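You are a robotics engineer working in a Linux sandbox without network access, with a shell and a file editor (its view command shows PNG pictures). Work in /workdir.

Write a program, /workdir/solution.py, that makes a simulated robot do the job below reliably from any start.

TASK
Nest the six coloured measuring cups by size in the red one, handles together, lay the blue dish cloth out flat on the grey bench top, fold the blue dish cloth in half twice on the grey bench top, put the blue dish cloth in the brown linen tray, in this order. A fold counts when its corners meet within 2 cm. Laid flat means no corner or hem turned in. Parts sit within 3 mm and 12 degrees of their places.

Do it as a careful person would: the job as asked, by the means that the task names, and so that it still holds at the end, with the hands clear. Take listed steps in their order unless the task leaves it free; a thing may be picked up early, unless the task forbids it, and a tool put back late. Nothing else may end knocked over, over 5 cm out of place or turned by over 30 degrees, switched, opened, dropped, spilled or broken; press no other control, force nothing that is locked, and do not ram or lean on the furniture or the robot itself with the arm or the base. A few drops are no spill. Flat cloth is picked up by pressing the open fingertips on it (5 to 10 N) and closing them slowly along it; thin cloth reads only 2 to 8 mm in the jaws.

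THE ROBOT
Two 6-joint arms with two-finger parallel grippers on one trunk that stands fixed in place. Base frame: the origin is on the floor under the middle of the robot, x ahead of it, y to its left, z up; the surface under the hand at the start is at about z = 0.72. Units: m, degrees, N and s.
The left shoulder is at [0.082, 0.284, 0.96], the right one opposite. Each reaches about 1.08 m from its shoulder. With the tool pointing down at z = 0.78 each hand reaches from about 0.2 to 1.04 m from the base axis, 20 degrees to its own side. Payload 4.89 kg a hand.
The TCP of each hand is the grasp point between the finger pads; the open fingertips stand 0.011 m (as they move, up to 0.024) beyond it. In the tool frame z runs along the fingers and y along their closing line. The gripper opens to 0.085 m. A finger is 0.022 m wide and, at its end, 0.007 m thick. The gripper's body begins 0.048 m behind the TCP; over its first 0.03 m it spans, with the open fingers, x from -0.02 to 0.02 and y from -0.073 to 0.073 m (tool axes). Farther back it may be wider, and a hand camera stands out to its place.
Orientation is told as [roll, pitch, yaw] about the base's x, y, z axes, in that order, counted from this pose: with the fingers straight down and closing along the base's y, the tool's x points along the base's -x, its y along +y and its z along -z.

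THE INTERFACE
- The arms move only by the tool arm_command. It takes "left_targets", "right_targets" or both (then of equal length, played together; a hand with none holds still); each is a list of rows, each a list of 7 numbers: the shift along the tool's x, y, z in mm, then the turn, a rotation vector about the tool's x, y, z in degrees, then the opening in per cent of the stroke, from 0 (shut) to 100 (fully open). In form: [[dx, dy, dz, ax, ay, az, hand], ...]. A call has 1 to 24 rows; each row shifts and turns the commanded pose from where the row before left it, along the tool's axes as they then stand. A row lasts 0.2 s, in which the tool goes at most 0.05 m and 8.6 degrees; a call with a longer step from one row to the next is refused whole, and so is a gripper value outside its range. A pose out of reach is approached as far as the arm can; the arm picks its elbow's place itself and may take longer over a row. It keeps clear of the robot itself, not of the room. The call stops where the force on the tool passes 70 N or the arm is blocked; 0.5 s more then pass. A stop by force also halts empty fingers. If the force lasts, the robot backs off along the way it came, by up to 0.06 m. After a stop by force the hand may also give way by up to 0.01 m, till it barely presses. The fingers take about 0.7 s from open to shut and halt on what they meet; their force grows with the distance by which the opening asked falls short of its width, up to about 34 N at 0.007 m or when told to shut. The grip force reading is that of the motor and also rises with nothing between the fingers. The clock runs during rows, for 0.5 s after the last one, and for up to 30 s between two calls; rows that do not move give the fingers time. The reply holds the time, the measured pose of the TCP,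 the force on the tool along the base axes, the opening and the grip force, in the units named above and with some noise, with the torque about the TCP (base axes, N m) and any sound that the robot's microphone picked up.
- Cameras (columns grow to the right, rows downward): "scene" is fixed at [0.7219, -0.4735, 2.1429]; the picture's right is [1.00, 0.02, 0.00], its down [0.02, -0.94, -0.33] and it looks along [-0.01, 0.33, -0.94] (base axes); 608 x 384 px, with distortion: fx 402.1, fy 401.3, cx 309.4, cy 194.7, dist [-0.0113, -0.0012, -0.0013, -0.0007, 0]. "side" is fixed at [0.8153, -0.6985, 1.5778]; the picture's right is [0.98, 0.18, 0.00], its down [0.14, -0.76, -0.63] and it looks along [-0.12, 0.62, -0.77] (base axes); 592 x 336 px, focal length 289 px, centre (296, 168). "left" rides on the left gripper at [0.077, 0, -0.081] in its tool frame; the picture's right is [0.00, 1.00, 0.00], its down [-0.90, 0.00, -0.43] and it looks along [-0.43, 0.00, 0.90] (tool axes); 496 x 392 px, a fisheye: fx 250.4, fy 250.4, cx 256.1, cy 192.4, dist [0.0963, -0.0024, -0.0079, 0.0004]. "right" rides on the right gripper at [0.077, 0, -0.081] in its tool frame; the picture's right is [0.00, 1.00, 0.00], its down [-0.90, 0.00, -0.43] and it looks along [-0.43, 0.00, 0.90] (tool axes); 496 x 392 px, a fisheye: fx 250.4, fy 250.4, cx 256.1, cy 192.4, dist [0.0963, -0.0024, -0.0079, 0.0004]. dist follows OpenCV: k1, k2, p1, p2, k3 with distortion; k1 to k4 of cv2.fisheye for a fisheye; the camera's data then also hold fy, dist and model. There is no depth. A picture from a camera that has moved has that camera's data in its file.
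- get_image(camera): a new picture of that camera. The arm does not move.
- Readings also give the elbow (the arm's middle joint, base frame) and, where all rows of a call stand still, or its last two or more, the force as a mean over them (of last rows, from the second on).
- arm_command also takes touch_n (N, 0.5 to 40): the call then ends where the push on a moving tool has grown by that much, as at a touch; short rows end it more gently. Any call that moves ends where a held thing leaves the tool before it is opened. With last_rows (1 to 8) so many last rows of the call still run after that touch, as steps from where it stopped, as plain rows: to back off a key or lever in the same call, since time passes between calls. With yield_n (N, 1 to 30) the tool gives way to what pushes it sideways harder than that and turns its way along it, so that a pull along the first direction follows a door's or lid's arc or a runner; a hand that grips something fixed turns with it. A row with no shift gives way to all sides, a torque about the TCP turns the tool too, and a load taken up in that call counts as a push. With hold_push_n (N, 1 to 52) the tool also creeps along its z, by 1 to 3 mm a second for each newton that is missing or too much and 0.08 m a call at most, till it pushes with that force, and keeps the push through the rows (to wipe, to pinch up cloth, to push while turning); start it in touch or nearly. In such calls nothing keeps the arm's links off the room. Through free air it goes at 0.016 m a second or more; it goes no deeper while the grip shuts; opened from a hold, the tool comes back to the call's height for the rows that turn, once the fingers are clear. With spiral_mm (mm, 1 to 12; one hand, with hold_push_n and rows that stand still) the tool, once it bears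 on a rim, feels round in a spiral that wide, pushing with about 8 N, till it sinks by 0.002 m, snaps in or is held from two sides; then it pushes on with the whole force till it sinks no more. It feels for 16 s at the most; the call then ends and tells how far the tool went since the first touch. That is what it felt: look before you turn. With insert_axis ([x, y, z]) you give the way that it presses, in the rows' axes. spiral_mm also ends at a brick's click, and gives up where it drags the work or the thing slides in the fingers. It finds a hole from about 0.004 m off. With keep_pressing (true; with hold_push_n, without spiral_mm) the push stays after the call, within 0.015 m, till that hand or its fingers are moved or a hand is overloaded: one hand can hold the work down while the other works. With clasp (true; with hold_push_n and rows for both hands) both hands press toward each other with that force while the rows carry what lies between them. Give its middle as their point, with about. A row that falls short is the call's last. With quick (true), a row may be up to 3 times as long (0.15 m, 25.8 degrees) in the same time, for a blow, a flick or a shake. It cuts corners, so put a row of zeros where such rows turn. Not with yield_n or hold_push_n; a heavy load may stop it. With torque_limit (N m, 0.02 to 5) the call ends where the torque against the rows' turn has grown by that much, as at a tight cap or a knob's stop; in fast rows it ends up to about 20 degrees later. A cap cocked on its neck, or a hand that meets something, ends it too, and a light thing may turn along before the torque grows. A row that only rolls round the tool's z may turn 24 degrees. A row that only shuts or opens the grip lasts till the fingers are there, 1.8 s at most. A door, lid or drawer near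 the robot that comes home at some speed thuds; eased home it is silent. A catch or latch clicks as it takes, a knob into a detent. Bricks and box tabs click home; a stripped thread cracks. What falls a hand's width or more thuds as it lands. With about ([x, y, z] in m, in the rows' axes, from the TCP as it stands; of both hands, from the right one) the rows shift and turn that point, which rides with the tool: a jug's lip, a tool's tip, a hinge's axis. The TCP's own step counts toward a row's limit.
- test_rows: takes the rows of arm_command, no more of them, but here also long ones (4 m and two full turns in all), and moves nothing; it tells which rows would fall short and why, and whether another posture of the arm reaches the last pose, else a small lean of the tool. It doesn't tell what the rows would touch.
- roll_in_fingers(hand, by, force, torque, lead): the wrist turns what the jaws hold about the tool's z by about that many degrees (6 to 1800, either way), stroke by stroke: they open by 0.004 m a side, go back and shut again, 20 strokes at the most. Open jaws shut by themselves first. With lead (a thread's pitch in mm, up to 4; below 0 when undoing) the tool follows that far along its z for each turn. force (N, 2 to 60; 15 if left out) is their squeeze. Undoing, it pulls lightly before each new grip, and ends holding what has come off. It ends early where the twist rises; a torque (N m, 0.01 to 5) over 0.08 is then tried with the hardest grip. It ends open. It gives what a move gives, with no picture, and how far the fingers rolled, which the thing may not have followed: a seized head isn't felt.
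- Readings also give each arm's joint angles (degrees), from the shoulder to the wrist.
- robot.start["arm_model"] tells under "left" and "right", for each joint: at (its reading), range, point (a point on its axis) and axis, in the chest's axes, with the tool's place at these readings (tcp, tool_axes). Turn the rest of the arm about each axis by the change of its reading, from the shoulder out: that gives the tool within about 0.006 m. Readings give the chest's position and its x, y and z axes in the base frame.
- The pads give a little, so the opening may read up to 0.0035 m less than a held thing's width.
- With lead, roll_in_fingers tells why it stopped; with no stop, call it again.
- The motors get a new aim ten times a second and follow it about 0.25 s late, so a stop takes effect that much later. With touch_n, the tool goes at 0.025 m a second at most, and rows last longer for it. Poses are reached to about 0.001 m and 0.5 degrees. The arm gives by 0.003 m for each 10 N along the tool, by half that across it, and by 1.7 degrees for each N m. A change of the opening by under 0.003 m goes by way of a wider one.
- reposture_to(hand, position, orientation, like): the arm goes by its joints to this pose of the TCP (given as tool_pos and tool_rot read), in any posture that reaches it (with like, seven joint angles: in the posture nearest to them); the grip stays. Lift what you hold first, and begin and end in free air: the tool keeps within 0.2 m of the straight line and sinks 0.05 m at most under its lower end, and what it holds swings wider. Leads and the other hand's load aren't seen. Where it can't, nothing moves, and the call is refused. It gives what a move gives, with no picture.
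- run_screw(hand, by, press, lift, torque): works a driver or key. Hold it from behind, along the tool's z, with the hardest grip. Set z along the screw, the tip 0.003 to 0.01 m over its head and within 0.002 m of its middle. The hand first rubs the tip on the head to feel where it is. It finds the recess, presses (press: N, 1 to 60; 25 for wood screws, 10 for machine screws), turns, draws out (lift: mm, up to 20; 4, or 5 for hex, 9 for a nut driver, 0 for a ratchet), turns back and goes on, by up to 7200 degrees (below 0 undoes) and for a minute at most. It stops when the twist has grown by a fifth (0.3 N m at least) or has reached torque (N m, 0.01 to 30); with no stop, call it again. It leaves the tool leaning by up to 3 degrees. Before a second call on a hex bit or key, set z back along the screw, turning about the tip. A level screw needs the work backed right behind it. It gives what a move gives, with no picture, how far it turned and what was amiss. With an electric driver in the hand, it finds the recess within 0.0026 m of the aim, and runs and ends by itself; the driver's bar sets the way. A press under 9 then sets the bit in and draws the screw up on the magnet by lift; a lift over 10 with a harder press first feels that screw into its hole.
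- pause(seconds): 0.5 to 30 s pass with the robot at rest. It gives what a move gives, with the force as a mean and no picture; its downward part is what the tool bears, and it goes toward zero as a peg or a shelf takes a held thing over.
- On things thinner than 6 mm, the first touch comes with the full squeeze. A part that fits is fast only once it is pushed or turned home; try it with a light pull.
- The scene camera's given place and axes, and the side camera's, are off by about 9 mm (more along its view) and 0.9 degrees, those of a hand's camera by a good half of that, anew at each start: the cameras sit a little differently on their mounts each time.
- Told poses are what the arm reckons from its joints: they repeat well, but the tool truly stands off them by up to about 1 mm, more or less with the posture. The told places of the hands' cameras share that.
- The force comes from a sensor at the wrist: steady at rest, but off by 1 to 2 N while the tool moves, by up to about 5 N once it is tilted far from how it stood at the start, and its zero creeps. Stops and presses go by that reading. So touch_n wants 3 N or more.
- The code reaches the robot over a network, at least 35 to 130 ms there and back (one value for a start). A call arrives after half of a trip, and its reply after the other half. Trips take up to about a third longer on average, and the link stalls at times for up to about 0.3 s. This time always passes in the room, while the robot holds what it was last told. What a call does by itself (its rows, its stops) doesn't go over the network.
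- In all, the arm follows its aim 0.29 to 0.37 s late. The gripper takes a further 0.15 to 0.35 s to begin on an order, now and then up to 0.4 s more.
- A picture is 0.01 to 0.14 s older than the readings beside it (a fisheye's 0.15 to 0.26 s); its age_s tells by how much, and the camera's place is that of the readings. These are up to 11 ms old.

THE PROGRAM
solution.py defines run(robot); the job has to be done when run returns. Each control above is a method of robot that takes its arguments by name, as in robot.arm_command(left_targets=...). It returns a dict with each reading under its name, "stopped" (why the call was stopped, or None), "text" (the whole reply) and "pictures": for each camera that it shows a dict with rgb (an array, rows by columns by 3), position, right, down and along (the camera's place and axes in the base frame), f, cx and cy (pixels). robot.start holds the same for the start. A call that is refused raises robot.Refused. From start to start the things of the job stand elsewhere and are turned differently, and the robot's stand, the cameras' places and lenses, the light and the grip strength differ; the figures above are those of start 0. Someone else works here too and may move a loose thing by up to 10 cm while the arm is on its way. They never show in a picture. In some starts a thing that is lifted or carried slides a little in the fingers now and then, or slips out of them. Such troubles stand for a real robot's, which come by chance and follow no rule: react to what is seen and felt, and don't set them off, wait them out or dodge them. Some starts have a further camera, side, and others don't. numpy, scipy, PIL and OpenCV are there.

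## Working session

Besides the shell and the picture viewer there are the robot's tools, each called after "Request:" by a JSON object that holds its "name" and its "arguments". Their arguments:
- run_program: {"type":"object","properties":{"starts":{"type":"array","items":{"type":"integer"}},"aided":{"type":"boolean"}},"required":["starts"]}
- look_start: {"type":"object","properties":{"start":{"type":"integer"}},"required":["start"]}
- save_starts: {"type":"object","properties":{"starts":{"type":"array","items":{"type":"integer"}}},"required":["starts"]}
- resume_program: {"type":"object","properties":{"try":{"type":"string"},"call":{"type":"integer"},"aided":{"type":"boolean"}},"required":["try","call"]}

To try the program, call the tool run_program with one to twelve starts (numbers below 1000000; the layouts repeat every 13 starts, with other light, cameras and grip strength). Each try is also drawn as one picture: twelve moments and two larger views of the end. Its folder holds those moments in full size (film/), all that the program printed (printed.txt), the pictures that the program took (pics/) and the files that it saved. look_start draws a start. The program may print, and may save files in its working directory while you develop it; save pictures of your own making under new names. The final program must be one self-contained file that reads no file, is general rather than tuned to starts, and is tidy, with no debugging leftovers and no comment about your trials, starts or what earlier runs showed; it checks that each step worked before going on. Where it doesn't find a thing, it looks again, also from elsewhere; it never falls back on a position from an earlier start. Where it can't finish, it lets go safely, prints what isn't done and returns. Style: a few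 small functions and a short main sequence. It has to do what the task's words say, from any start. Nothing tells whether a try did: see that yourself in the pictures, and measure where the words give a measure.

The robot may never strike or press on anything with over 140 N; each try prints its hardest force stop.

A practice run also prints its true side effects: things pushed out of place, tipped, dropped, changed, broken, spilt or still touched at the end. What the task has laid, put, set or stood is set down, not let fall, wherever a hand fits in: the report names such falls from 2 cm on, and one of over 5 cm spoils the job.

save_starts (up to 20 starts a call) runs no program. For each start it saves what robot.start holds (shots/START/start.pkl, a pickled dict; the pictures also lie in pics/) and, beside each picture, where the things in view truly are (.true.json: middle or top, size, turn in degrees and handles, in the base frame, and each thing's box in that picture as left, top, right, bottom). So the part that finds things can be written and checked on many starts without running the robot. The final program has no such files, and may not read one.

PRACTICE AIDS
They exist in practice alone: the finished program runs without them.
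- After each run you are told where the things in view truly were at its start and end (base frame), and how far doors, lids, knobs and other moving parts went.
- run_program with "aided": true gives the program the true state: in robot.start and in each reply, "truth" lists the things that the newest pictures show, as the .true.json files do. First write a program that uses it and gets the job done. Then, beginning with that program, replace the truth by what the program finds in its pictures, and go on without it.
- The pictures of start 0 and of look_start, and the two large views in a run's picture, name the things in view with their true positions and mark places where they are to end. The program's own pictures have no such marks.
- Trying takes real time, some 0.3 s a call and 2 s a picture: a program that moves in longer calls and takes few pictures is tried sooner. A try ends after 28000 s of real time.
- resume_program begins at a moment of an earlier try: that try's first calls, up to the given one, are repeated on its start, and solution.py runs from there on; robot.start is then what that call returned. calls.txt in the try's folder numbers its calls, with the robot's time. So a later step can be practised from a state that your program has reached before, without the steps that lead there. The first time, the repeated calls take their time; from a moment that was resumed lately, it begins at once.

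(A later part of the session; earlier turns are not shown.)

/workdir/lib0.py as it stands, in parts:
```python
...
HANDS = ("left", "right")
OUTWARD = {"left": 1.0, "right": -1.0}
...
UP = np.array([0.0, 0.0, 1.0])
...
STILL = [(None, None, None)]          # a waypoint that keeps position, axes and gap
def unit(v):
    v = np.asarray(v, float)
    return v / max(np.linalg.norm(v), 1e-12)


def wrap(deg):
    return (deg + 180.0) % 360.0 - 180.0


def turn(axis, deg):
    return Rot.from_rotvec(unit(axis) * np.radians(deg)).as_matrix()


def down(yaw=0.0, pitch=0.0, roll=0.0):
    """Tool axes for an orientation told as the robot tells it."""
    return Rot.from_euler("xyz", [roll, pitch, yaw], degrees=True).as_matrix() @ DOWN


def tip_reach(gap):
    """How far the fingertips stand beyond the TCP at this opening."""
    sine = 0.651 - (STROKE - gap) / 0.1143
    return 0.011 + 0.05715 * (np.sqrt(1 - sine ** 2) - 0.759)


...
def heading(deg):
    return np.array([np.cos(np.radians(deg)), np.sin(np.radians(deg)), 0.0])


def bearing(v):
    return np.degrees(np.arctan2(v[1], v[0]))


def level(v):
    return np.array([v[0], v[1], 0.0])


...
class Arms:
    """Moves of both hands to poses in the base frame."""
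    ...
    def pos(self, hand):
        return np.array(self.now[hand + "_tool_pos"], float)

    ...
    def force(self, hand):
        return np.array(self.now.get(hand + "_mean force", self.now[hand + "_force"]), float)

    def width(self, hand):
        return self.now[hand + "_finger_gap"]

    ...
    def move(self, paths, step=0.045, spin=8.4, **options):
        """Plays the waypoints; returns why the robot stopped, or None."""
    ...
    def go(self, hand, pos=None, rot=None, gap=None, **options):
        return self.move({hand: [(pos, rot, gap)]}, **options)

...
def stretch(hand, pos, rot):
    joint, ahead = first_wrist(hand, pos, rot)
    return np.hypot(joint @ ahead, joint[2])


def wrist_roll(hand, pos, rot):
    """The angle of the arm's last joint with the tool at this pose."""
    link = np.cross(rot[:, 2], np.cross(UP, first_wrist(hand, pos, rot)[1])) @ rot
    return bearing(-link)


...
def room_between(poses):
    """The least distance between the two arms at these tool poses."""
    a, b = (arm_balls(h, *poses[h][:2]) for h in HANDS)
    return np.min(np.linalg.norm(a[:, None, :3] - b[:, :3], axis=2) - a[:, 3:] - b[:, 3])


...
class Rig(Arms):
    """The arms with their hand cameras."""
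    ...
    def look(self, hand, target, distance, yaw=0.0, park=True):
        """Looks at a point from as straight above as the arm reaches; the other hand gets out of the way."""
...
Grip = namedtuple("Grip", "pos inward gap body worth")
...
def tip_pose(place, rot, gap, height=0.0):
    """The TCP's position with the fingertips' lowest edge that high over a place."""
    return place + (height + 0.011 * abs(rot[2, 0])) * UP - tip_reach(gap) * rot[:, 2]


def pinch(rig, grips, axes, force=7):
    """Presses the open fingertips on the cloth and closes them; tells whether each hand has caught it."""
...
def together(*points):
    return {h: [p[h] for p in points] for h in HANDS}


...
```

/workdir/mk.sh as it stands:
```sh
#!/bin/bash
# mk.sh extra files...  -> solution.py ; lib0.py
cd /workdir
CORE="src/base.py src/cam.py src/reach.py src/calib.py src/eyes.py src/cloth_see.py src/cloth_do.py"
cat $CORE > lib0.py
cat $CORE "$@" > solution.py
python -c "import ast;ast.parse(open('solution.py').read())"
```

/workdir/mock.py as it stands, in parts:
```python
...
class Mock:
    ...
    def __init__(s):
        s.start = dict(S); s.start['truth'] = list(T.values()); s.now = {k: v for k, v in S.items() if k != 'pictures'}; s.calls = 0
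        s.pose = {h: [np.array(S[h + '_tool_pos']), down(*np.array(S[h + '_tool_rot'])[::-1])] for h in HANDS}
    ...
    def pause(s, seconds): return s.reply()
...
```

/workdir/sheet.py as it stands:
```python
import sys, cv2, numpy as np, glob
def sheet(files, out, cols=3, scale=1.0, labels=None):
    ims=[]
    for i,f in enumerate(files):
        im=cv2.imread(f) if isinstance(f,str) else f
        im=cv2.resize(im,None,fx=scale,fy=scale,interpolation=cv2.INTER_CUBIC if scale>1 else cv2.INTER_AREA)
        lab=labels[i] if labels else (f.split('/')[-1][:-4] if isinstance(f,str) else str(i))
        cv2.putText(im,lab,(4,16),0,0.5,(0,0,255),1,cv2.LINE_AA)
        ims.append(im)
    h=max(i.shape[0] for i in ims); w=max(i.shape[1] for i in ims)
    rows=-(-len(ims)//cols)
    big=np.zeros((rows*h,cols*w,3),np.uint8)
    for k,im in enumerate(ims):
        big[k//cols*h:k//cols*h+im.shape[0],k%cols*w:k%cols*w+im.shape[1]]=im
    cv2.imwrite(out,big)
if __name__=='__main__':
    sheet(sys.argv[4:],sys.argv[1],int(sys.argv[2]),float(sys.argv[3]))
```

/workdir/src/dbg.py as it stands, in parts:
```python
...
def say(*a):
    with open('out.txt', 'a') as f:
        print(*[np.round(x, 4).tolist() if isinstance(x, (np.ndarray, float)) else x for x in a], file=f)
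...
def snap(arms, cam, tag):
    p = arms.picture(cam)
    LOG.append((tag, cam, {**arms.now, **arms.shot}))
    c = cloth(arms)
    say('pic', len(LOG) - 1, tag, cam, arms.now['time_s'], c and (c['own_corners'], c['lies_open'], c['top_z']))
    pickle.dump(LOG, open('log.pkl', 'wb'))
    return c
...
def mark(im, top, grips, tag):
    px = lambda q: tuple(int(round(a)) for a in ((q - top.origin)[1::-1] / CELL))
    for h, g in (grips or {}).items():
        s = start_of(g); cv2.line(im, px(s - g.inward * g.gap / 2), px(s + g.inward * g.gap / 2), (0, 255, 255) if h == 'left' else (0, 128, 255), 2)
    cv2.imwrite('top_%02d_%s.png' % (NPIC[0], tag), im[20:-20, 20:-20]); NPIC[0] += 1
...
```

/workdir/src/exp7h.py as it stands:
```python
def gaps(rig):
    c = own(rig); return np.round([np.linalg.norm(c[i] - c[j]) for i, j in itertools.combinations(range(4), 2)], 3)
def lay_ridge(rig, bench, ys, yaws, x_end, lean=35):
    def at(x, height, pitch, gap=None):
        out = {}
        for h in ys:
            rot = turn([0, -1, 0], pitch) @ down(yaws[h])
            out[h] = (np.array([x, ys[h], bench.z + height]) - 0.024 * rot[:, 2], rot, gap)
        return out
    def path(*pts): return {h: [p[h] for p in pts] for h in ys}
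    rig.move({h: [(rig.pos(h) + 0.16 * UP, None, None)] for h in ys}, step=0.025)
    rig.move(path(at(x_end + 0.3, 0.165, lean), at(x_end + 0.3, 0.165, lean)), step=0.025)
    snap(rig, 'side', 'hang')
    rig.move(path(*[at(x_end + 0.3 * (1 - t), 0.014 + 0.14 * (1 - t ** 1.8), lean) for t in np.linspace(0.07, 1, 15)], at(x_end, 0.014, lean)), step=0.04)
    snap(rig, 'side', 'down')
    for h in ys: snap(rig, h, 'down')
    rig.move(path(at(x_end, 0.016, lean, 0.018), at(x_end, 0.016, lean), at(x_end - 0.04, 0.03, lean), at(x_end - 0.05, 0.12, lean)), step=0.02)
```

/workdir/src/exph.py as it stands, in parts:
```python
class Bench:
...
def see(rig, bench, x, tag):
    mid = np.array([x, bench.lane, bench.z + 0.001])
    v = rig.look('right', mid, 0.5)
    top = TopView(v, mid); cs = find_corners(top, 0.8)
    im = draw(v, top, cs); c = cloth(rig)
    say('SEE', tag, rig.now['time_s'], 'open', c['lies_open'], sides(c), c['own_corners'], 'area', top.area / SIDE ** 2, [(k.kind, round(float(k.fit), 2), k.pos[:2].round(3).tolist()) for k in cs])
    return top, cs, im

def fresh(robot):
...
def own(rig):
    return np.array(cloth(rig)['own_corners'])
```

View /workdir/view/a.png

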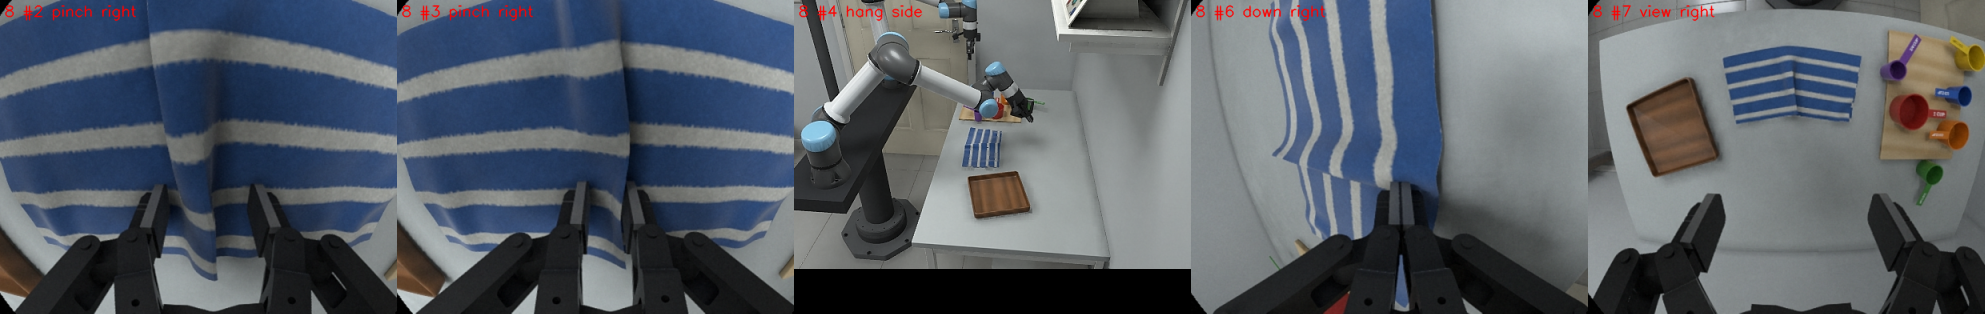

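```bash
cd /workdir; cat > src/exp9.py <<'E'
def run(robot):
    rig = fresh(robot); bench = Bench(rig)
    c = own(rig); c[:, 2] = bench.z + 0.002; c = c[np.argsort(-c[:, 1])]
    way = unit(c[:2].mean(0) - c[2:].mean(0)); g = Grip(c.mean(0) + 0.067 * np.cross(UP, way), way, 0.07, None, 1)
    pinch(rig, {'right': g}, {'right': down(bearing(way) - 90)})
    snap(rig, 'right', 'pinch')
    lay_ridge(rig, bench, {'right': bench.lane}, {'right': 90}, 0.56)
    top, cs, im = see(rig, bench, 0.64, 'fold2'); mark(im, top, None, 'fold2'); say('GAPS', gaps(rig))
E
./mk.sh src/dbg.py src/exph.py src/exp7h.py src/exp9.py; python mock.py 8 flat | tail -3
cat > row.py <<'E'
"""row.py SCALE run idx... : logged pictures side by side -> view/a.png"""
import sys,pickle,cv2,numpy as np
from sheet import sheet
L=pickle.load(open('runs/'+sys.argv[2]+'/log.pkl','rb')); ims=[];labs=[]
for i in map(int,sys.argv[3:]):
    tag,cam,r=L[i]; im=r['pictures'][cam]['rgb'][:,:,::-1].astype(np.float32)
    if cam=='side': im=cv2.resize(im[20:270,90:406],(496,392),interpolation=cv2.INTER_CUBIC)
    ims.append(np.clip(im*min(2,235/np.percentile(im,99)),0,255).astype(np.uint8)); labs.append(f'#{i} {tag} {cam}')
s=float(sys.argv[1]); sheet(ims,'view/a.png',min(len(ims),int(1950/(496*s))),s,labs)
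E
```

```text
calls 9 time 23
```

Request:
{"name": "resume_program", "arguments": {"try": "011_start8", "call": 60, "aided": true}}

```text
start 8: the program ran to its end; ended at 190 s after 17 calls; force stops 0; side effects: none; picture: runs/014_start8/film.png
truly, at the start (base frame, m): orange nesting cup middle [0.727, 0.342, 0.76], turned -90.0 degrees; yellow nesting cup middle [0.509, 0.376, 0.76], turned -108.0 degrees; green nesting cup middle [0.874, 0.315, 0.748], turned -17.0 degrees; blue nesting cup middle [0.623, 0.336, 0.76], turned -90.0 degrees; purple nesting cup middle [0.552, 0.186, 0.76], turned 148.0 degrees; blue dish cloth middle [0.712, -0.09, 0.744], its own corners [[0.659, -0.12, 0.721], [0.708, -0.211, 0.721], [0.734, -0.145, 0.721], [0.715, 0.06, 0.721]], 23% lying open; grey bench top top [0.789, -0.04, 0.72], turned -90.0 degrees; linen tray top [0.728, -0.39, 0.725], turned -75.0 degrees; drying board middle [0.644, 0.295, 0.726], turned -90.0 degrees; red nesting cup middle [0.675, 0.245, 0.76], turned 90.0 degrees; brown linen tray middle [0.728, -0.39, 0.735], turned -75.0 degrees
truly, at the end (base frame, m): orange nesting cup middle [0.727, 0.342, 0.76], turned -90.0 degrees; yellow nesting cup middle [0.509, 0.376, 0.76], turned -108.0 degrees; green nesting cup middle [0.874, 0.315, 0.748], turned -17.0 degrees; blue nesting cup middle [0.623, 0.336, 0.76], turned -90.0 degrees; purple nesting cup middle [0.552, 0.186, 0.76], turned 148.0 degrees; blue dish cloth middle [0.617, -0.065, 0.731], its own corners [[0.687, 0.02, 0.723], [0.685, 0.016, 0.721], [0.668, 0.038, 0.721], [0.674, -0.002, 0.721]], 26% lying open; grey bench top top [0.789, -0.04, 0.72], turned -90.0 degrees; linen tray top [0.728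, -0.39, 0.725], turned -75.0 degrees; drying board middle [0.644, 0.295, 0.726], turned -90.0 degrees; red nesting cup middle [0.675, 0.245, 0.76], turned 90.0 degrees; door lever middle [0.339, 0.772, 1.021], turned to -0.0 degrees (shut 0.0, open 40.0)
truly, parts that move: door lever turns from 0 (shut) to 40 (open) degrees: -0 at the start, -0 to -0 on the way, -0 at the end
```

```bash
cd /workdir; cat runs/014_start8/out.txt | cut -c1-300; python row.py 0.8 014_start8 2 3 5 6
```

```text
pinch {'right': (0.004, [0.6421, -0.0638, 0.7463], [-0.03, -0.44, 7.22])} 173.7 None
pic 2 pinch right 173.7 ([[0.721, -0.194, 0.723], [0.716, -0.194, 0.721], [0.74, 0.055, 0.721], [0.737, 0.048, 0.728]], 0.41, 0.764)
pic 3 hang side 179.4 ([[0.882, 0.004, 0.756], [0.88, 0.001, 0.755], [0.843, 0.016, 0.757], [0.867, -0.02, 0.747]], 0.1, 0.911)
pic 4 down side 183.6 ([[0.686, 0.02, 0.724], [0.684, 0.016, 0.721], [0.668, 0.038, 0.721], [0.674, -0.002, 0.721]], 0.25, 0.758)
pic 5 down right 183.6 ([[0.686, 0.02, 0.724], [0.684, 0.016, 0.721], [0.668, 0.038, 0.721], [0.674, -0.002, 0.721]], 0.25, 0.758)
SEE fold2 190.3 open 0.26 [0.026, 0.005, 0.028, 0.04] [[0.687, 0.02, 0.723], [0.685, 0.016, 0.721], [0.668, 0.038, 0.721], [0.674, -0.002, 0.721]] area 0.2519 [(0, 0.98, [0.518, 0.003]), (1, 0.97, [0.55, -0.168]), (0, 0.93, [0.684, 0.023]), (1, 0.89, [0.708, -0.149])]
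GAPS [0.005, 0.026, 0.026, 0.028, 0.021, 0.04]
```

View /workdir/view/a.png

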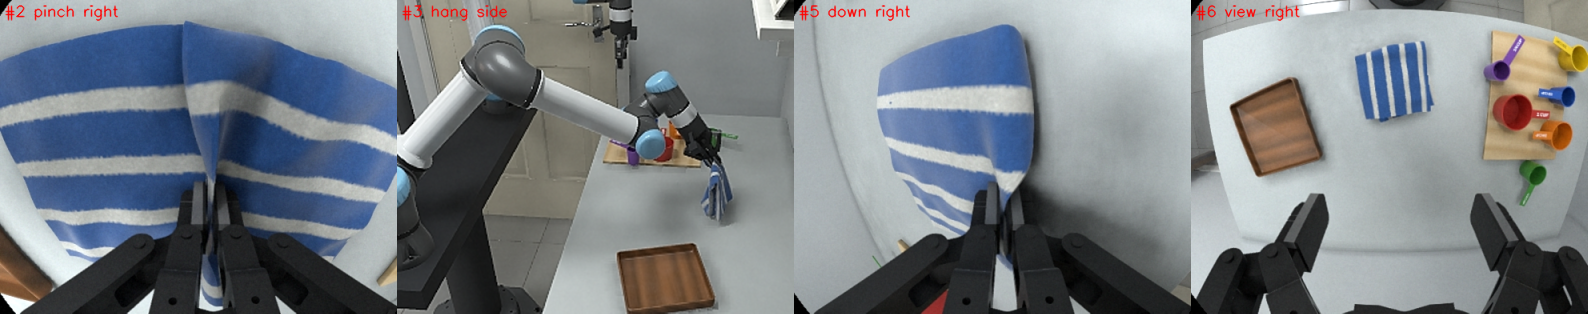

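```bash
cd /workdir
python - <<'E'
from lib0 import *
def pair(c, yaw, half, splay, lean=0, cam=1):
    a=heading(yaw); s=np.cross(UP,a); out={}
    for h in HANDS:
        rot=turn(s,-lean)@turn(a,-OUTWARD[h]*splay[h])@down(yaw-90*OUTWARD[h]*cam)
        out[h]=(c+OUTWARD[h]*half*s-0.024*rot[:,2],rot)
    return out
for yaw in (90,-90):
  for cx in (0.64,):
    for near,far in ((10,10),(15,10),(15,15),(20,10),(20,20),(25,5)):
        sp={'left':near,'right':far} if yaw>0 else {'left':far,'right':near}
        P=pair(np.array([cx,-0.05,0.72]),yaw,0.06,sp)
        worst=min(room_between(pair(np.array([cx+0.2*t,-0.05,0.88]),yaw*(1-t),0.06,sp,35*t)) for t in np.linspace(0,1,9))
        print(yaw,near,far,round(room_between(P),3),round(worst,3),[(round(stretch(h,*P[h]),2),round(wrist_roll(h,*P[h]))) for h in HANDS])
for s in (0,5,10,15):
    P=pair(np.array([0.64,-0.05,0.72]),0,0.06,{h:s for h in HANDS}); print(s,round(room_between(P),3),[(round(stretch(h,*P[h]),2),round(wrist_roll(h,*P[h]))) for h in HANDS])
E
```

```text
90 10 10 -0.011 -0.011 [(np.float64(0.55), 33), (np.float64(0.67), 162)]
90 15 10 0.011 0.011 [(np.float64(0.54), 33), (np.float64(0.67), 162)]
90 15 15 0.035 0.035 [(np.float64(0.54), 33), (np.float64(0.69), 163)]
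90 20 10 0.034 0.034 [(np.float64(0.53), 34), (np.float64(0.67), 162)]
90 20 20 0.081 0.081 [(np.float64(0.53), 34), (np.float64(0.72), 164)]
90 25 5 0.033 0.033 [(np.float64(0.51), 34), (np.float64(0.65), 161)]
-90 10 10 -0.004 -0.004 [(np.float64(0.72), -155), (np.float64(0.49), -25)]
-90 15 10 0.018 0.018 [(np.float64(0.72), -155), (np.float64(0.47), -25)]
-90 15 15 0.041 0.041 [(np.float64(0.74), -156), (np.float64(0.47), -25)]
-90 20 10 0.04 0.04 [(np.float64(0.72), -155), (np.float64(0.46), -26)]
-90 20 20 0.086 0.086 [(np.float64(0.76), -157), (np.float64(0.46), -26)]
-90 25 5 0.039 0.039 [(np.float64(0.7), -154), (np.float64(0.44), -26)]
0 -0.02 [(np.float64(0.6), -66), (np.float64(0.54), 74)]
5 0.026 [(np.float64(0.58), -67), (np.float64(0.53), 76)]
10 0.072 [(np.float64(0.57), -69), (np.float64(0.52), 77)]
15 0.099 [(np.float64(0.56), -70), (np.float64(0.51), 79)]
```

```bash
cd /workdir; cat > src/exp10h.py <<'E'
def gaps(rig):
    c = own(rig); return np.round([np.linalg.norm(c[i] - c[j]) for i, j in itertools.combinations(range(4), 2)], 3)
def pair(middle, yaw, half, splay, lean=0.0, gap=0.0, cam=1):
    ahead = heading(yaw); side = np.cross(UP, ahead); out = {}
    for h in HANDS:
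        rot = turn(side, -lean) @ turn(ahead, -OUTWARD[h] * splay) @ down(yaw - 90 * OUTWARD[h] * cam)
        out[h] = (tip_pose(middle + OUTWARD[h] * half * side, rot, gap), rot, gap)
    return out
def close(rig, hands, gap, force=7, n=10):
    rig.move({h: STILL * 3 + [(None, None, gap * (1 - i / n)) for i in range(1, n + 1)] + STILL * 2 for h in hands}, hold_push_n=force)
    say('pinch', {h: (rig.width(h), rig.pos(h).tolist(), rig.force(h).tolist()) for h in hands}, rig.now['time_s'], rig.now['stopped'])
def fold(rig, bench, middle, yaw, half, splay, cam, x_end, gap=0.07, lean=35):
    P = lambda m, y, lean=0, gap=0.0: pair(m, y, half, splay, lean, gap, cam)
    at = lambda x, z: np.array([x, bench.lane, bench.z + z])
    rig.move(together(P(middle + 0.1 * UP, yaw, 0, gap), P(middle + 0.006 * UP, yaw, 0, gap)))
    close(rig, HANDS, gap)
    snap(rig, 'right', 'pinch'); snap(rig, 'left', 'pinch')
    top = middle + 0.16 * UP; start = at(x_end + 0.28, 0.16)
    rig.move(together(P(top, yaw), *[P(top + (start - top) * t, yaw * (1 - t), lean * t * t) for t in np.linspace(0, 1, 13)[1:]]), step=0.025)
    snap(rig, 'side', 'hang')
    rig.move(together(*[P(at(x_end + 0.28 * (1 - t), 0.014 + 0.136 * (1 - t ** 1.8)), 0, lean) for t in np.linspace(0.07, 1, 15)], P(at(x_end, 0.014), 0, lean)), step=0.04)
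    snap(rig, 'right', 'down')
    rig.move(together(*[P(at(x_end - dx, z), 0, lean, 0.018) for dx, z in ((0, 0.016), (0, 0.016), (0.04, 0.03), (0.05, 0.12))]), step=0.02)
E
cat > src/exp10.py <<'E'
def run(robot):
    rig = fresh(robot); bench = Bench(rig)
    c = own(rig); c[:, 2] = bench.z + 0.002; c = c[np.argsort(-c[:, 1])]
    way = unit(c[:2].mean(0) - c[2:].mean(0))
    fold(rig, bench, c.mean(0) + 0.084 * np.cross(UP, way), bearing(way), 0.058, 16, 1, 0.56)
    top, cs, im = see(rig, bench, 0.64, 'fold2'); mark(im, top, None, 'fold2'); say('GAPS', gaps(rig))
E
./mk.sh src/dbg.py src/exph.py src/exp10h.py src/exp10.py; python mock.py 8 flat | tail -5
```

```text
roll 5 right
roll 5 right
roll 5 right
roll 5 right
calls 10 time 30
```

Request:
{"name": "resume_program", "arguments": {"try": "011_start8", "call": 60, "aided": true}}

```text
start 8: the program ran to its end; ended at 193 s after 17 calls; force stops 0; side effects: none; picture: runs/015_start8/film.png
truly, at the start (base frame, m): orange nesting cup middle [0.727, 0.342, 0.76], turned -90.0 degrees; yellow nesting cup middle [0.509, 0.376, 0.76], turned -108.0 degrees; green nesting cup middle [0.874, 0.315, 0.748], turned -17.0 degrees; blue nesting cup middle [0.623, 0.336, 0.76], turned -90.0 degrees; purple nesting cup middle [0.552, 0.186, 0.76], turned 148.0 degrees; blue dish cloth middle [0.712, -0.09, 0.744], its own corners [[0.659, -0.12, 0.721], [0.708, -0.211, 0.721], [0.734, -0.145, 0.721], [0.715, 0.06, 0.721]], 23% lying open; grey bench top top [0.789, -0.04, 0.72], turned -90.0 degrees; linen tray top [0.728, -0.39, 0.725], turned -75.0 degrees; drying board middle [0.644, 0.295, 0.726], turned -90.0 degrees; red nesting cup middle [0.675, 0.245, 0.76], turned 90.0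 degrees; brown linen tray middle [0.728, -0.39, 0.735], turned -75.0 degrees
truly, at the end (base frame, m): orange nesting cup middle [0.727, 0.342, 0.76], turned -90.0 degrees; yellow nesting cup middle [0.509, 0.376, 0.76], turned -108.0 degrees; green nesting cup middle [0.874, 0.315, 0.748], turned -17.0 degrees; blue nesting cup middle [0.623, 0.336, 0.76], turned -90.0 degrees; purple nesting cup middle [0.552, 0.186, 0.76], turned 148.0 degrees; blue dish cloth middle [0.499, 0.044, 0.725], its own corners [[0.574, -0.036, 0.721], [0.578, -0.032, 0.724], [0.588, -0.029, 0.724], [0.58, -0.028, 0.732]], 25% lying open; grey bench top top [0.789, -0.04, 0.72], turned -90.0 degrees; linen tray top [0.728, -0.39, 0.725], turned -75.0 degrees; drying board middle [0.644, 0.295, 0.726], turned -90.0 degrees; red nesting cup middle [0.675, 0.245, 0.76], turned 90.0 degrees; door lever middle [0.339, 0.772, 1.021], turned to -0.0 degrees (shut 0.0, open 40.0)
truly, parts that move: door lever turns from 0 (shut) to 40 (open) degrees: -0 at the start, -0 to -0 on the way, -0 at the end
```

```bash
cd /workdir; cat runs/015_start8/out.txt | cut -c1-300; python row.py 0.78 015_start8 2 3 4 5 6
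```

```text
pinch {'left': (0.0048, [0.5633, -0.0637, 0.7476], [1.76, 1.99, 8.22]), 'right': (0.0052, [0.6875, -0.0635, 0.7486], [-1.01, 1.47, 7.78])} 176.4 None
pic 2 pinch right 176.4 ([[0.716, -0.198, 0.723], [0.711, -0.198, 0.721], [0.71, 0.072, 0.721], [0.708, 0.067, 0.726]], 0.42, 0.756)
pic 3 pinch left 176.4 ([[0.716, -0.198, 0.723], [0.711, -0.198, 0.721], [0.71, 0.072, 0.721], [0.708, 0.067, 0.726]], 0.42, 0.756)
pic 4 hang side 182.2 ([[0.832, -0.155, 0.742], [0.84, -0.152, 0.744], [0.853, -0.151, 0.741], [0.861, -0.151, 0.753]], 0.08, 0.902)
pic 5 down right 186.4 ([[0.685, -0.155, 0.721], [0.69, -0.152, 0.723], [0.698, -0.15, 0.725], [0.693, -0.149, 0.733]], 0.25, 0.759)
SEE fold2 193.1 open 0.25 [0.015, 0.006, 0.01, 0.011] [[0.574, -0.036, 0.721], [0.578, -0.032, 0.724], [0.588, -0.029, 0.724], [0.58, -0.028, 0.732]] area 0.2497 [(1, 0.98, [0.572, 0.143]), (0, 0.96, [0.413, -0.034]), (1, 0.91, [0.414, 0.141]), (0, 0.86, [0.583, -0.027])]
GAPS [0.006, 0.016, 0.015, 0.01, 0.009, 0.011]
```

View /workdir/view/a.png

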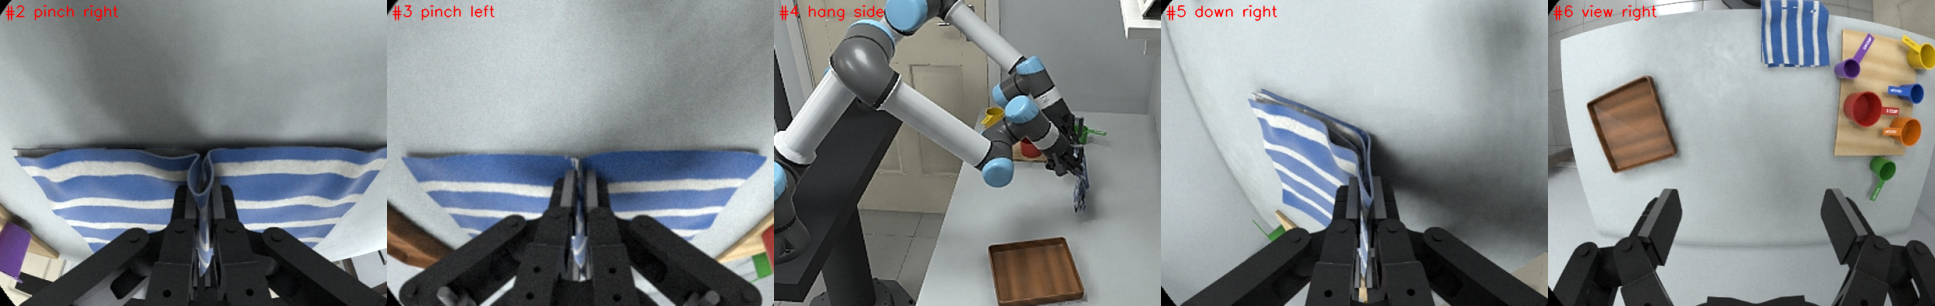

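```bash
cd /workdir; ls runs/015_start8/film; tail -8 runs/015_start8/calls.txt; python - <<'E'
import glob,cv2
from sheet import sheet
fs=sorted(glob.glob('runs/015_start8/film/*.png'))[-5:]
print(cv2.imread(fs[0]).shape)
sheet(fs,'view/a.png',3,1.0)
E
```

```text
00_155s.png
01_155s.png
02_160s.png
03_160s.png
04_160s.png
05_176s.png
06_176s.png
07_186s.png
08_186s.png
09_186s.png
10_193s.png
11_193s.png
70 176.7 s get_image
71 182.2 s arm_command
72 182.3 s get_image
73 186.4 s arm_command
74 186.5 s get_image
75 189.3 s arm_command
76 193.1 s arm_command
77 193.2 s get_image
(400, 640, 3)
```

View /workdir/view/a.png

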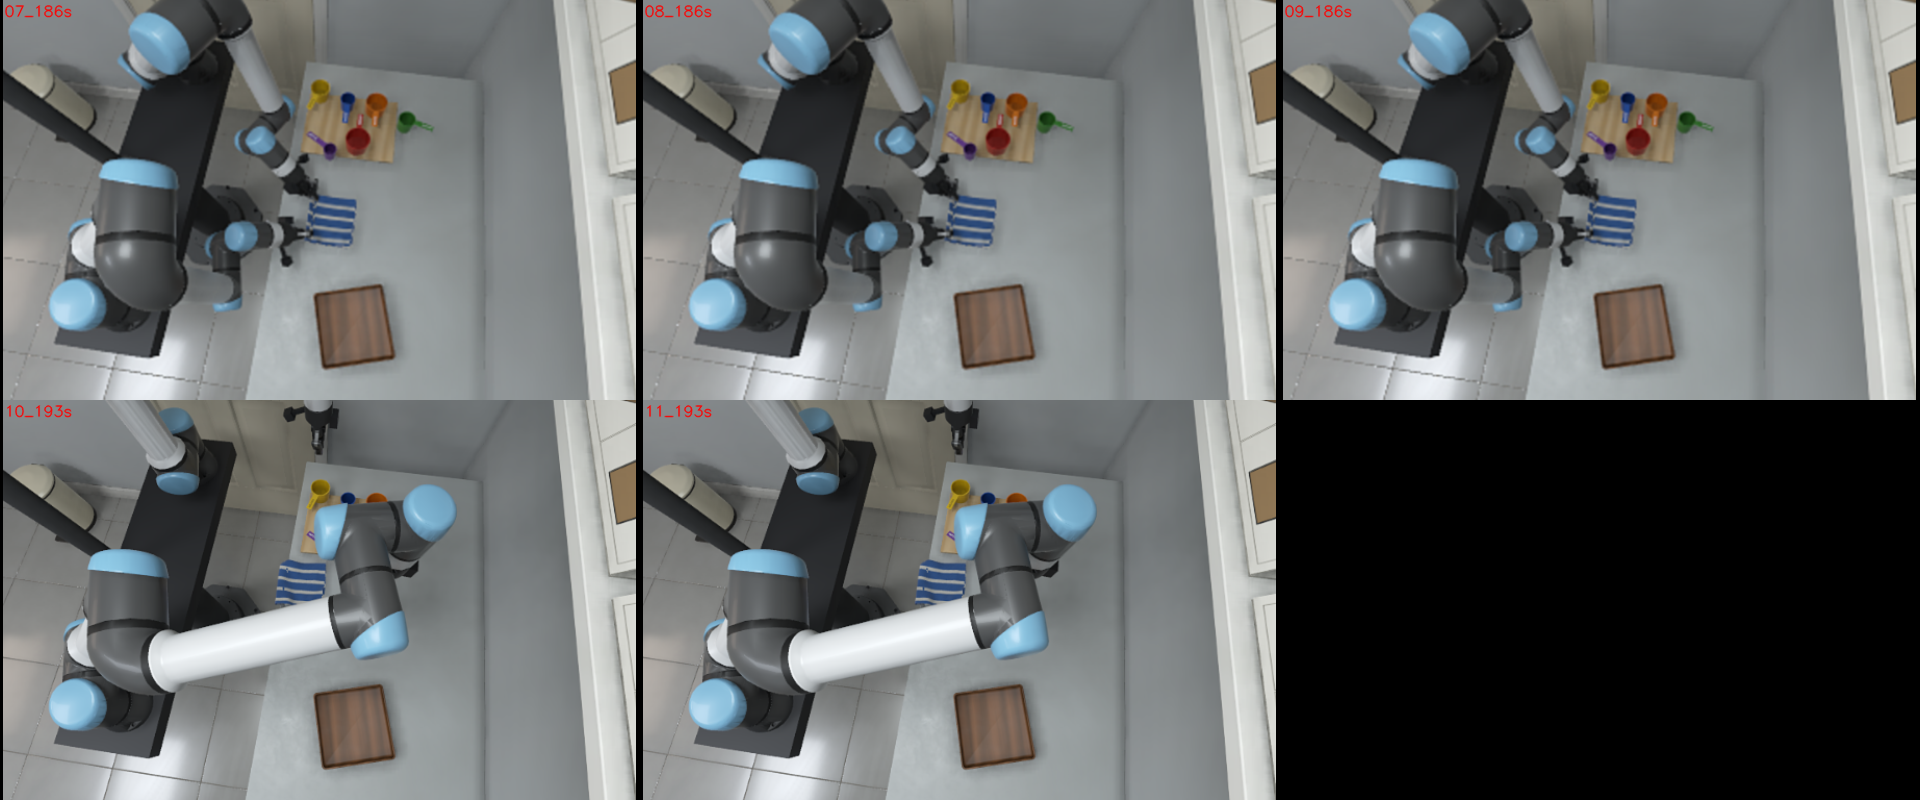

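```bash
cd /workdir
cat > src/exp11.py <<'E'
def run(robot):
    robot.start = {**robot.start, **robot.pause(seconds=0.5)}
    rig = Rig.__new__(Rig); Arms.__init__(rig, robot); rig.gap = {h: 0.0 for h in HANDS}
    def step(d, gap, tag):
        rig.move({h: [(rig.pos(h) + d + (gap - rig.gap[h]) / 2 * rig.rot(h)[:, 1] * np.sign(rig.rot(h)[2, 1]), None, gap)] + STILL for h in HANDS}, step=0.008)
        say(tag, rig.now['stopped'], [(rig.width(h), rig.force(h).tolist()) for h in HANDS])
        snap(rig, 'right', tag)
    step(np.zeros(3), 0.04, 'open')
    step(np.array([-0.06, 0, 0]), 0.04, 'back')
    step(np.array([-0.01, 0, 0.06]), 0.04, 'up')
    rig = fresh(robot); bench = Bench(rig)
    top, cs, im = see(rig, bench, 0.64, 'fold2'); mark(im, top, None, 'fold2'); say('GAPS', gaps(rig))
E
./mk.sh src/dbg.py src/exph.py src/exp10h.py src/exp11.py; python mock.py 8 flat | tail -5
```

```text
calls 7 time 11
```

Request:
{"name": "resume_program", "arguments": {"try": "015_start8", "call": 74, "aided": true}}

```text
start 8: the program ran to its end; ended at 204 s after 14 calls; force stops 0; side effects: none; picture: runs/016_start8/film.png
truly, at the start (base frame, m): orange nesting cup middle [0.727, 0.342, 0.76], turned -90.0 degrees; yellow nesting cup middle [0.509, 0.376, 0.76], turned -108.0 degrees; green nesting cup middle [0.874, 0.315, 0.748], turned -17.0 degrees; blue nesting cup middle [0.623, 0.336, 0.76], turned -90.0 degrees; purple nesting cup middle [0.552, 0.186, 0.76], turned 148.0 degrees; blue dish cloth middle [0.712, -0.09, 0.744], its own corners [[0.659, -0.12, 0.721], [0.708, -0.211, 0.721], [0.734, -0.145, 0.721], [0.715, 0.06, 0.721]], 23% lying open; grey bench top top [0.789, -0.04, 0.72], turned -90.0 degrees; linen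 tray top [0.728, -0.39, 0.725], turned -75.0 degrees; drying board middle [0.644, 0.295, 0.726], turned -90.0 degrees; red nesting cup middle [0.675, 0.245, 0.76], turned 90.0 degrees; brown linen tray middle [0.728, -0.39, 0.735], turned -75.0 degrees
truly, at the end (base frame, m): orange nesting cup middle [0.727, 0.342, 0.76], turned -90.0 degrees; yellow nesting cup middle [0.509, 0.376, 0.76], turned -108.0 degrees; green nesting cup middle [0.874, 0.315, 0.748], turned -17.0 degrees; blue nesting cup middle [0.623, 0.336, 0.76], turned -90.0 degrees; purple nesting cup middle [0.552, 0.186, 0.76], turned 148.0 degrees; blue dish cloth middle [0.615, -0.072, 0.725], its own corners [[0.685, -0.155, 0.721], [0.69, -0.152, 0.723], [0.699, -0.15, 0.725], [0.693, -0.149, 0.732]], 27% lying open; grey bench top top [0.789, -0.04, 0.72], turned -90.0 degrees; linen tray top [0.728, -0.39, 0.725], turned -75.0 degrees; drying board middle [0.644, 0.295, 0.726], turned -90.0 degrees; red nesting cup middle [0.675, 0.245, 0.76], turned 90.0 degrees
```

```bash
cd /workdir; cat runs/016_start8/out.txt | cut -c1-300; python row.py 0.9 016_start8 0 1 2 5; tail -3 runs/016_start8/calls.txt
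```

```text
open None [(0.0404, [1.9, 2.0, -0.8]), (0.04, [0.2, 0.7, -0.2])]
pic 0 open right 189.2 ([[0.685, -0.155, 0.721], [0.69, -0.152, 0.724], [0.699, -0.15, 0.725], [0.693, -0.149, 0.732]], 0.24, 0.765)
back None [(0.0404, [2.7, 1.6, -0.9]), (0.04, [0.5, 0.7, 0.2])]
pic 1 back right 191.9 ([[0.685, -0.155, 0.721], [0.69, -0.152, 0.723], [0.699, -0.15, 0.725], [0.693, -0.149, 0.732]], 0.27, 0.746)
up None [(0.0404, [2.3, 1.7, -0.9]), (0.04, [0.4, 0.6, 0.0])]
pic 2 up right 194.7 ([[0.685, -0.155, 0.721], [0.69, -0.152, 0.723], [0.699, -0.15, 0.725], [0.693, -0.149, 0.732]], 0.27, 0.746)
SEE fold2 203.9 open 0.27 [0.015, 0.006, 0.009, 0.009] [[0.685, -0.155, 0.721], [0.69, -0.152, 0.723], [0.699, -0.15, 0.725], [0.693, -0.149, 0.732]] area 0.2543 [(0, 0.99, [0.526, -0.152]), (1, 0.98, [0.698, 0.019]), (0, 0.94, [0.695, -0.153]), (1, 0.93, [0.536, 0.022])]
GAPS [0.006, 0.015, 0.015, 0.009, 0.01, 0.009]
86 200.7 s get_image
87 203.9 s arm_command
88 204.0 s get_image
```

View /workdir/view/a.png

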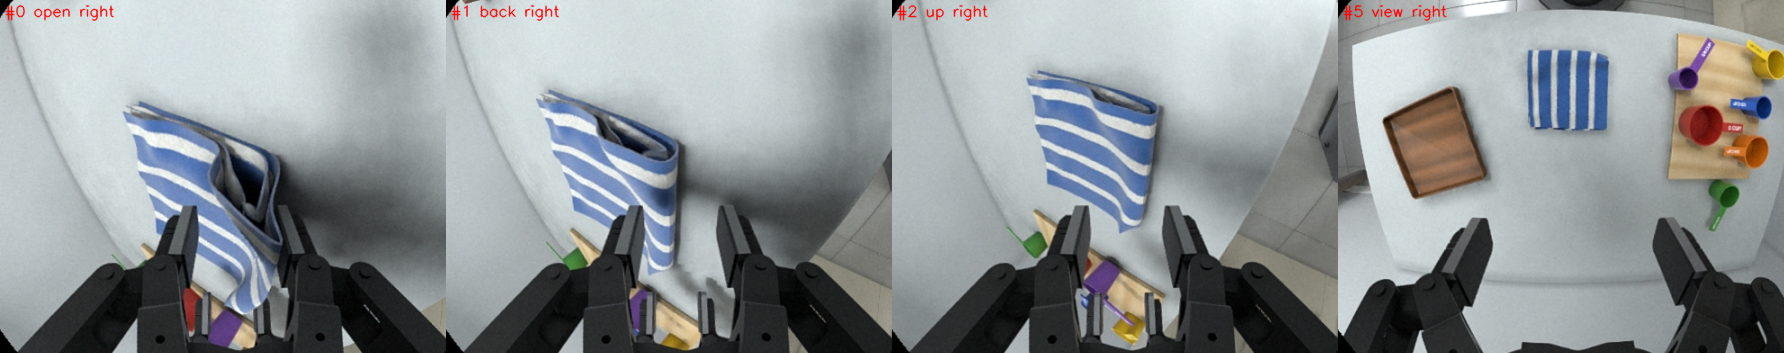

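```bash
cd /workdir
cat > src/exp12.py <<'E'
def scoop(lip, yaw, lean, gap):
    ahead = heading(yaw); rot = turn(np.cross(UP, ahead), -lean) @ down(yaw + 90)
    up = rot[:, 1] * np.sign(rot[:, 1] @ ahead)
    return lip + gap / 2 * up - tip_reach(gap) * rot[:, 2], rot, gap
def into_tray(rig, bench, h='right'):
    yaw = wrap(4 * bench.tray_yaw) / 4; a = heading(yaw); c = level(bench.tray) + 0.725 * UP
    end = c - 0.062 * a + 0.018 * UP; start = c + 0.16 * a + 0.15 * UP
    rig.move({h: [(rig.pos(h) + [0.1, 0, 0.13], None, None), (rig.pos(h) + [0.12, 0, 0.2], None, None), scoop(start + 0.05 * UP, yaw, 35, 0), scoop(start, yaw, 35, 0)] + STILL}, step=0.025)
    snap(rig, 'side', 'hang')
    rig.move({h: [scoop(level(start + (end - start) * t) + (end[2] + 0.132 * (1 - t ** 1.8)) * UP, yaw, 35, 0) for t in np.linspace(0.08, 1, 12)] + STILL}, step=0.04)
    snap(rig, h, 'down')
    rig.move({h: [scoop(end, yaw, 35, g) for g in (0.015, 0.03, 0.045, 0.045)]})
    rig.go(h, rig.pos(h) - 0.09 * rig.rot(h)[:, 2], step=0.012)
    snap(rig, h, 'back')
def run(robot):
    rig = fresh(robot); bench = Bench(rig); h = 'right'
    nose = np.array([0.531, -0.065, 0.72]); yaw = -3; a = heading(yaw); lean = 45
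    lip = nose + 0.008 * a + 0.0065 * UP
    rig.move({h: [scoop(lip - 0.045 * a + 0.08 * UP, yaw, lean, 0.04), scoop(lip - 0.045 * a, yaw, lean, 0.04)]})
    rig.move({h: [scoop(lip, yaw, lean, 0.04)] + STILL}, step=0.01)
    snap(rig, h, 'in'); say(rig.force(h))
    rig.move({h: [scoop(lip, yaw, lean, g) for g in np.linspace(0.035, 0, 8)] + STILL * 2})
    snap(rig, h, 'shut'); say(rig.width(h), rig.force(h))
    into_tray(rig, bench)
    v = rig.look(h, level(bench.tray) + 0.725 * UP, 0.3); say('GAPS', gaps(rig), own(rig))
E
./mk.sh src/dbg.py src/exph.py src/exp10h.py src/exp12.py; python mock.py 8 flat | tail -5
```

```text
calls 11 time 28
```

Request:
{"name": "resume_program", "arguments": {"try": "016_start8", "call": 88, "aided": true}}

```text
start 8: the program ran to its end; ended at 238 s after 20 calls; force stops 0; side effects: none; picture: runs/017_start8/film.png
truly, at the start (base frame, m): orange nesting cup middle [0.727, 0.342, 0.76], turned -90.0 degrees; yellow nesting cup middle [0.509, 0.376, 0.76], turned -108.0 degrees; green nesting cup middle [0.874, 0.315, 0.748], turned -17.0 degrees; blue nesting cup middle [0.623, 0.336, 0.76], turned -90.0 degrees; purple nesting cup middle [0.552, 0.186, 0.76], turned 148.0 degrees; blue dish cloth middle [0.712, -0.09, 0.744], its own corners [[0.659, -0.12, 0.721], [0.708, -0.211, 0.721], [0.734, -0.145, 0.721], [0.715, 0.06, 0.721]], 23% lying open; grey bench top top [0.789, -0.04, 0.72], turned -90.0 degrees; linen tray top [0.728, -0.39, 0.725], turned -75.0 degrees; drying board middle [0.644, 0.295, 0.726], turned -90.0 degrees; red nesting cup middle [0.675, 0.245, 0.76], turned 90.0 degrees; brown linen tray middle [0.728, -0.39, 0.735], turned -75.0 degrees
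truly, at the end (base frame, m): orange nesting cup middle [0.727, 0.342, 0.76], turned -90.0 degrees; yellow nesting cup middle [0.509, 0.376, 0.76], turned -108.0 degrees; green nesting cup middle [0.874, 0.315, 0.748], turned -17.0 degrees; blue nesting cup middle [0.623, 0.336, 0.76], turned -90.0 degrees; purple nesting cup middle [0.552, 0.186, 0.76], turned 148.0 degrees; blue dish cloth middle [0.764, -0.347, 0.743], its own corners [[0.83, -0.43, 0.726], [0.746, -0.247, 0.721], [0.785, -0.224, 0.732], [0.812, -0.473, 0.728]], 31% lying open; grey bench top top [0.789, -0.04, 0.72], turned -90.0 degrees; linen tray top [0.728, -0.39, 0.725], turned -75.0 degrees; brown linen tray middle [0.728, -0.39, 0.735], turned -75.0 degrees; drying board middle [0.644, 0.295, 0.726], turned -90.0 degrees; red nesting cup middle [0.675, 0.245, 0.76], turned 90.0 degrees; door lever middle [0.339, 0.772, 1.021], turned to -0.0 degrees (shut 0.0, open 40.0)
truly, parts that move: door lever turns from 0 (shut) to 40 (open) degrees: -0 at the start, -0 to -0 on the way, -0 at the end
```

```bash
cd /workdir; cat runs/017_start8/out.txt | cut -c1-300; python row.py 0.9 017_start8 2 3 4 5 6 7
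```

```text
pic 2 in right 214.8 ([[0.685, -0.155, 0.721], [0.69, -0.152, 0.723], [0.699, -0.15, 0.725], [0.693, -0.149, 0.732]], 0.26, 0.745)
[0.4, -0.6, -0.1]
pic 3 shut right 217.7 ([[0.685, -0.155, 0.721], [0.69, -0.152, 0.723], [0.697, -0.15, 0.724], [0.688, -0.149, 0.734]], 0.27, 0.749)
0.0024 [0.87, -0.87, 0.23]
pic 4 hang side 225.3 ([[0.871, -0.395, 0.721], [0.758, -0.255, 0.721], [0.801, -0.214, 0.721], [0.91, -0.402, 0.721]], 0.23, 0.884)
pic 5 down right 228.8 ([[0.827, -0.428, 0.726], [0.745, -0.249, 0.722], [0.782, -0.223, 0.722], [0.812, -0.471, 0.732]], 0.3, 0.768)
pic 6 back right 233.1 ([[0.83, -0.43, 0.726], [0.746, -0.247, 0.721], [0.785, -0.224, 0.732], [0.812, -0.473, 0.728]], 0.31, 0.769)
GAPS [0.201, 0.211, 0.047, 0.047, 0.236, 0.25] [[0.83, -0.43, 0.726], [0.746, -0.247, 0.721], [0.785, -0.224, 0.732], [0.812, -0.473, 0.728]]
```

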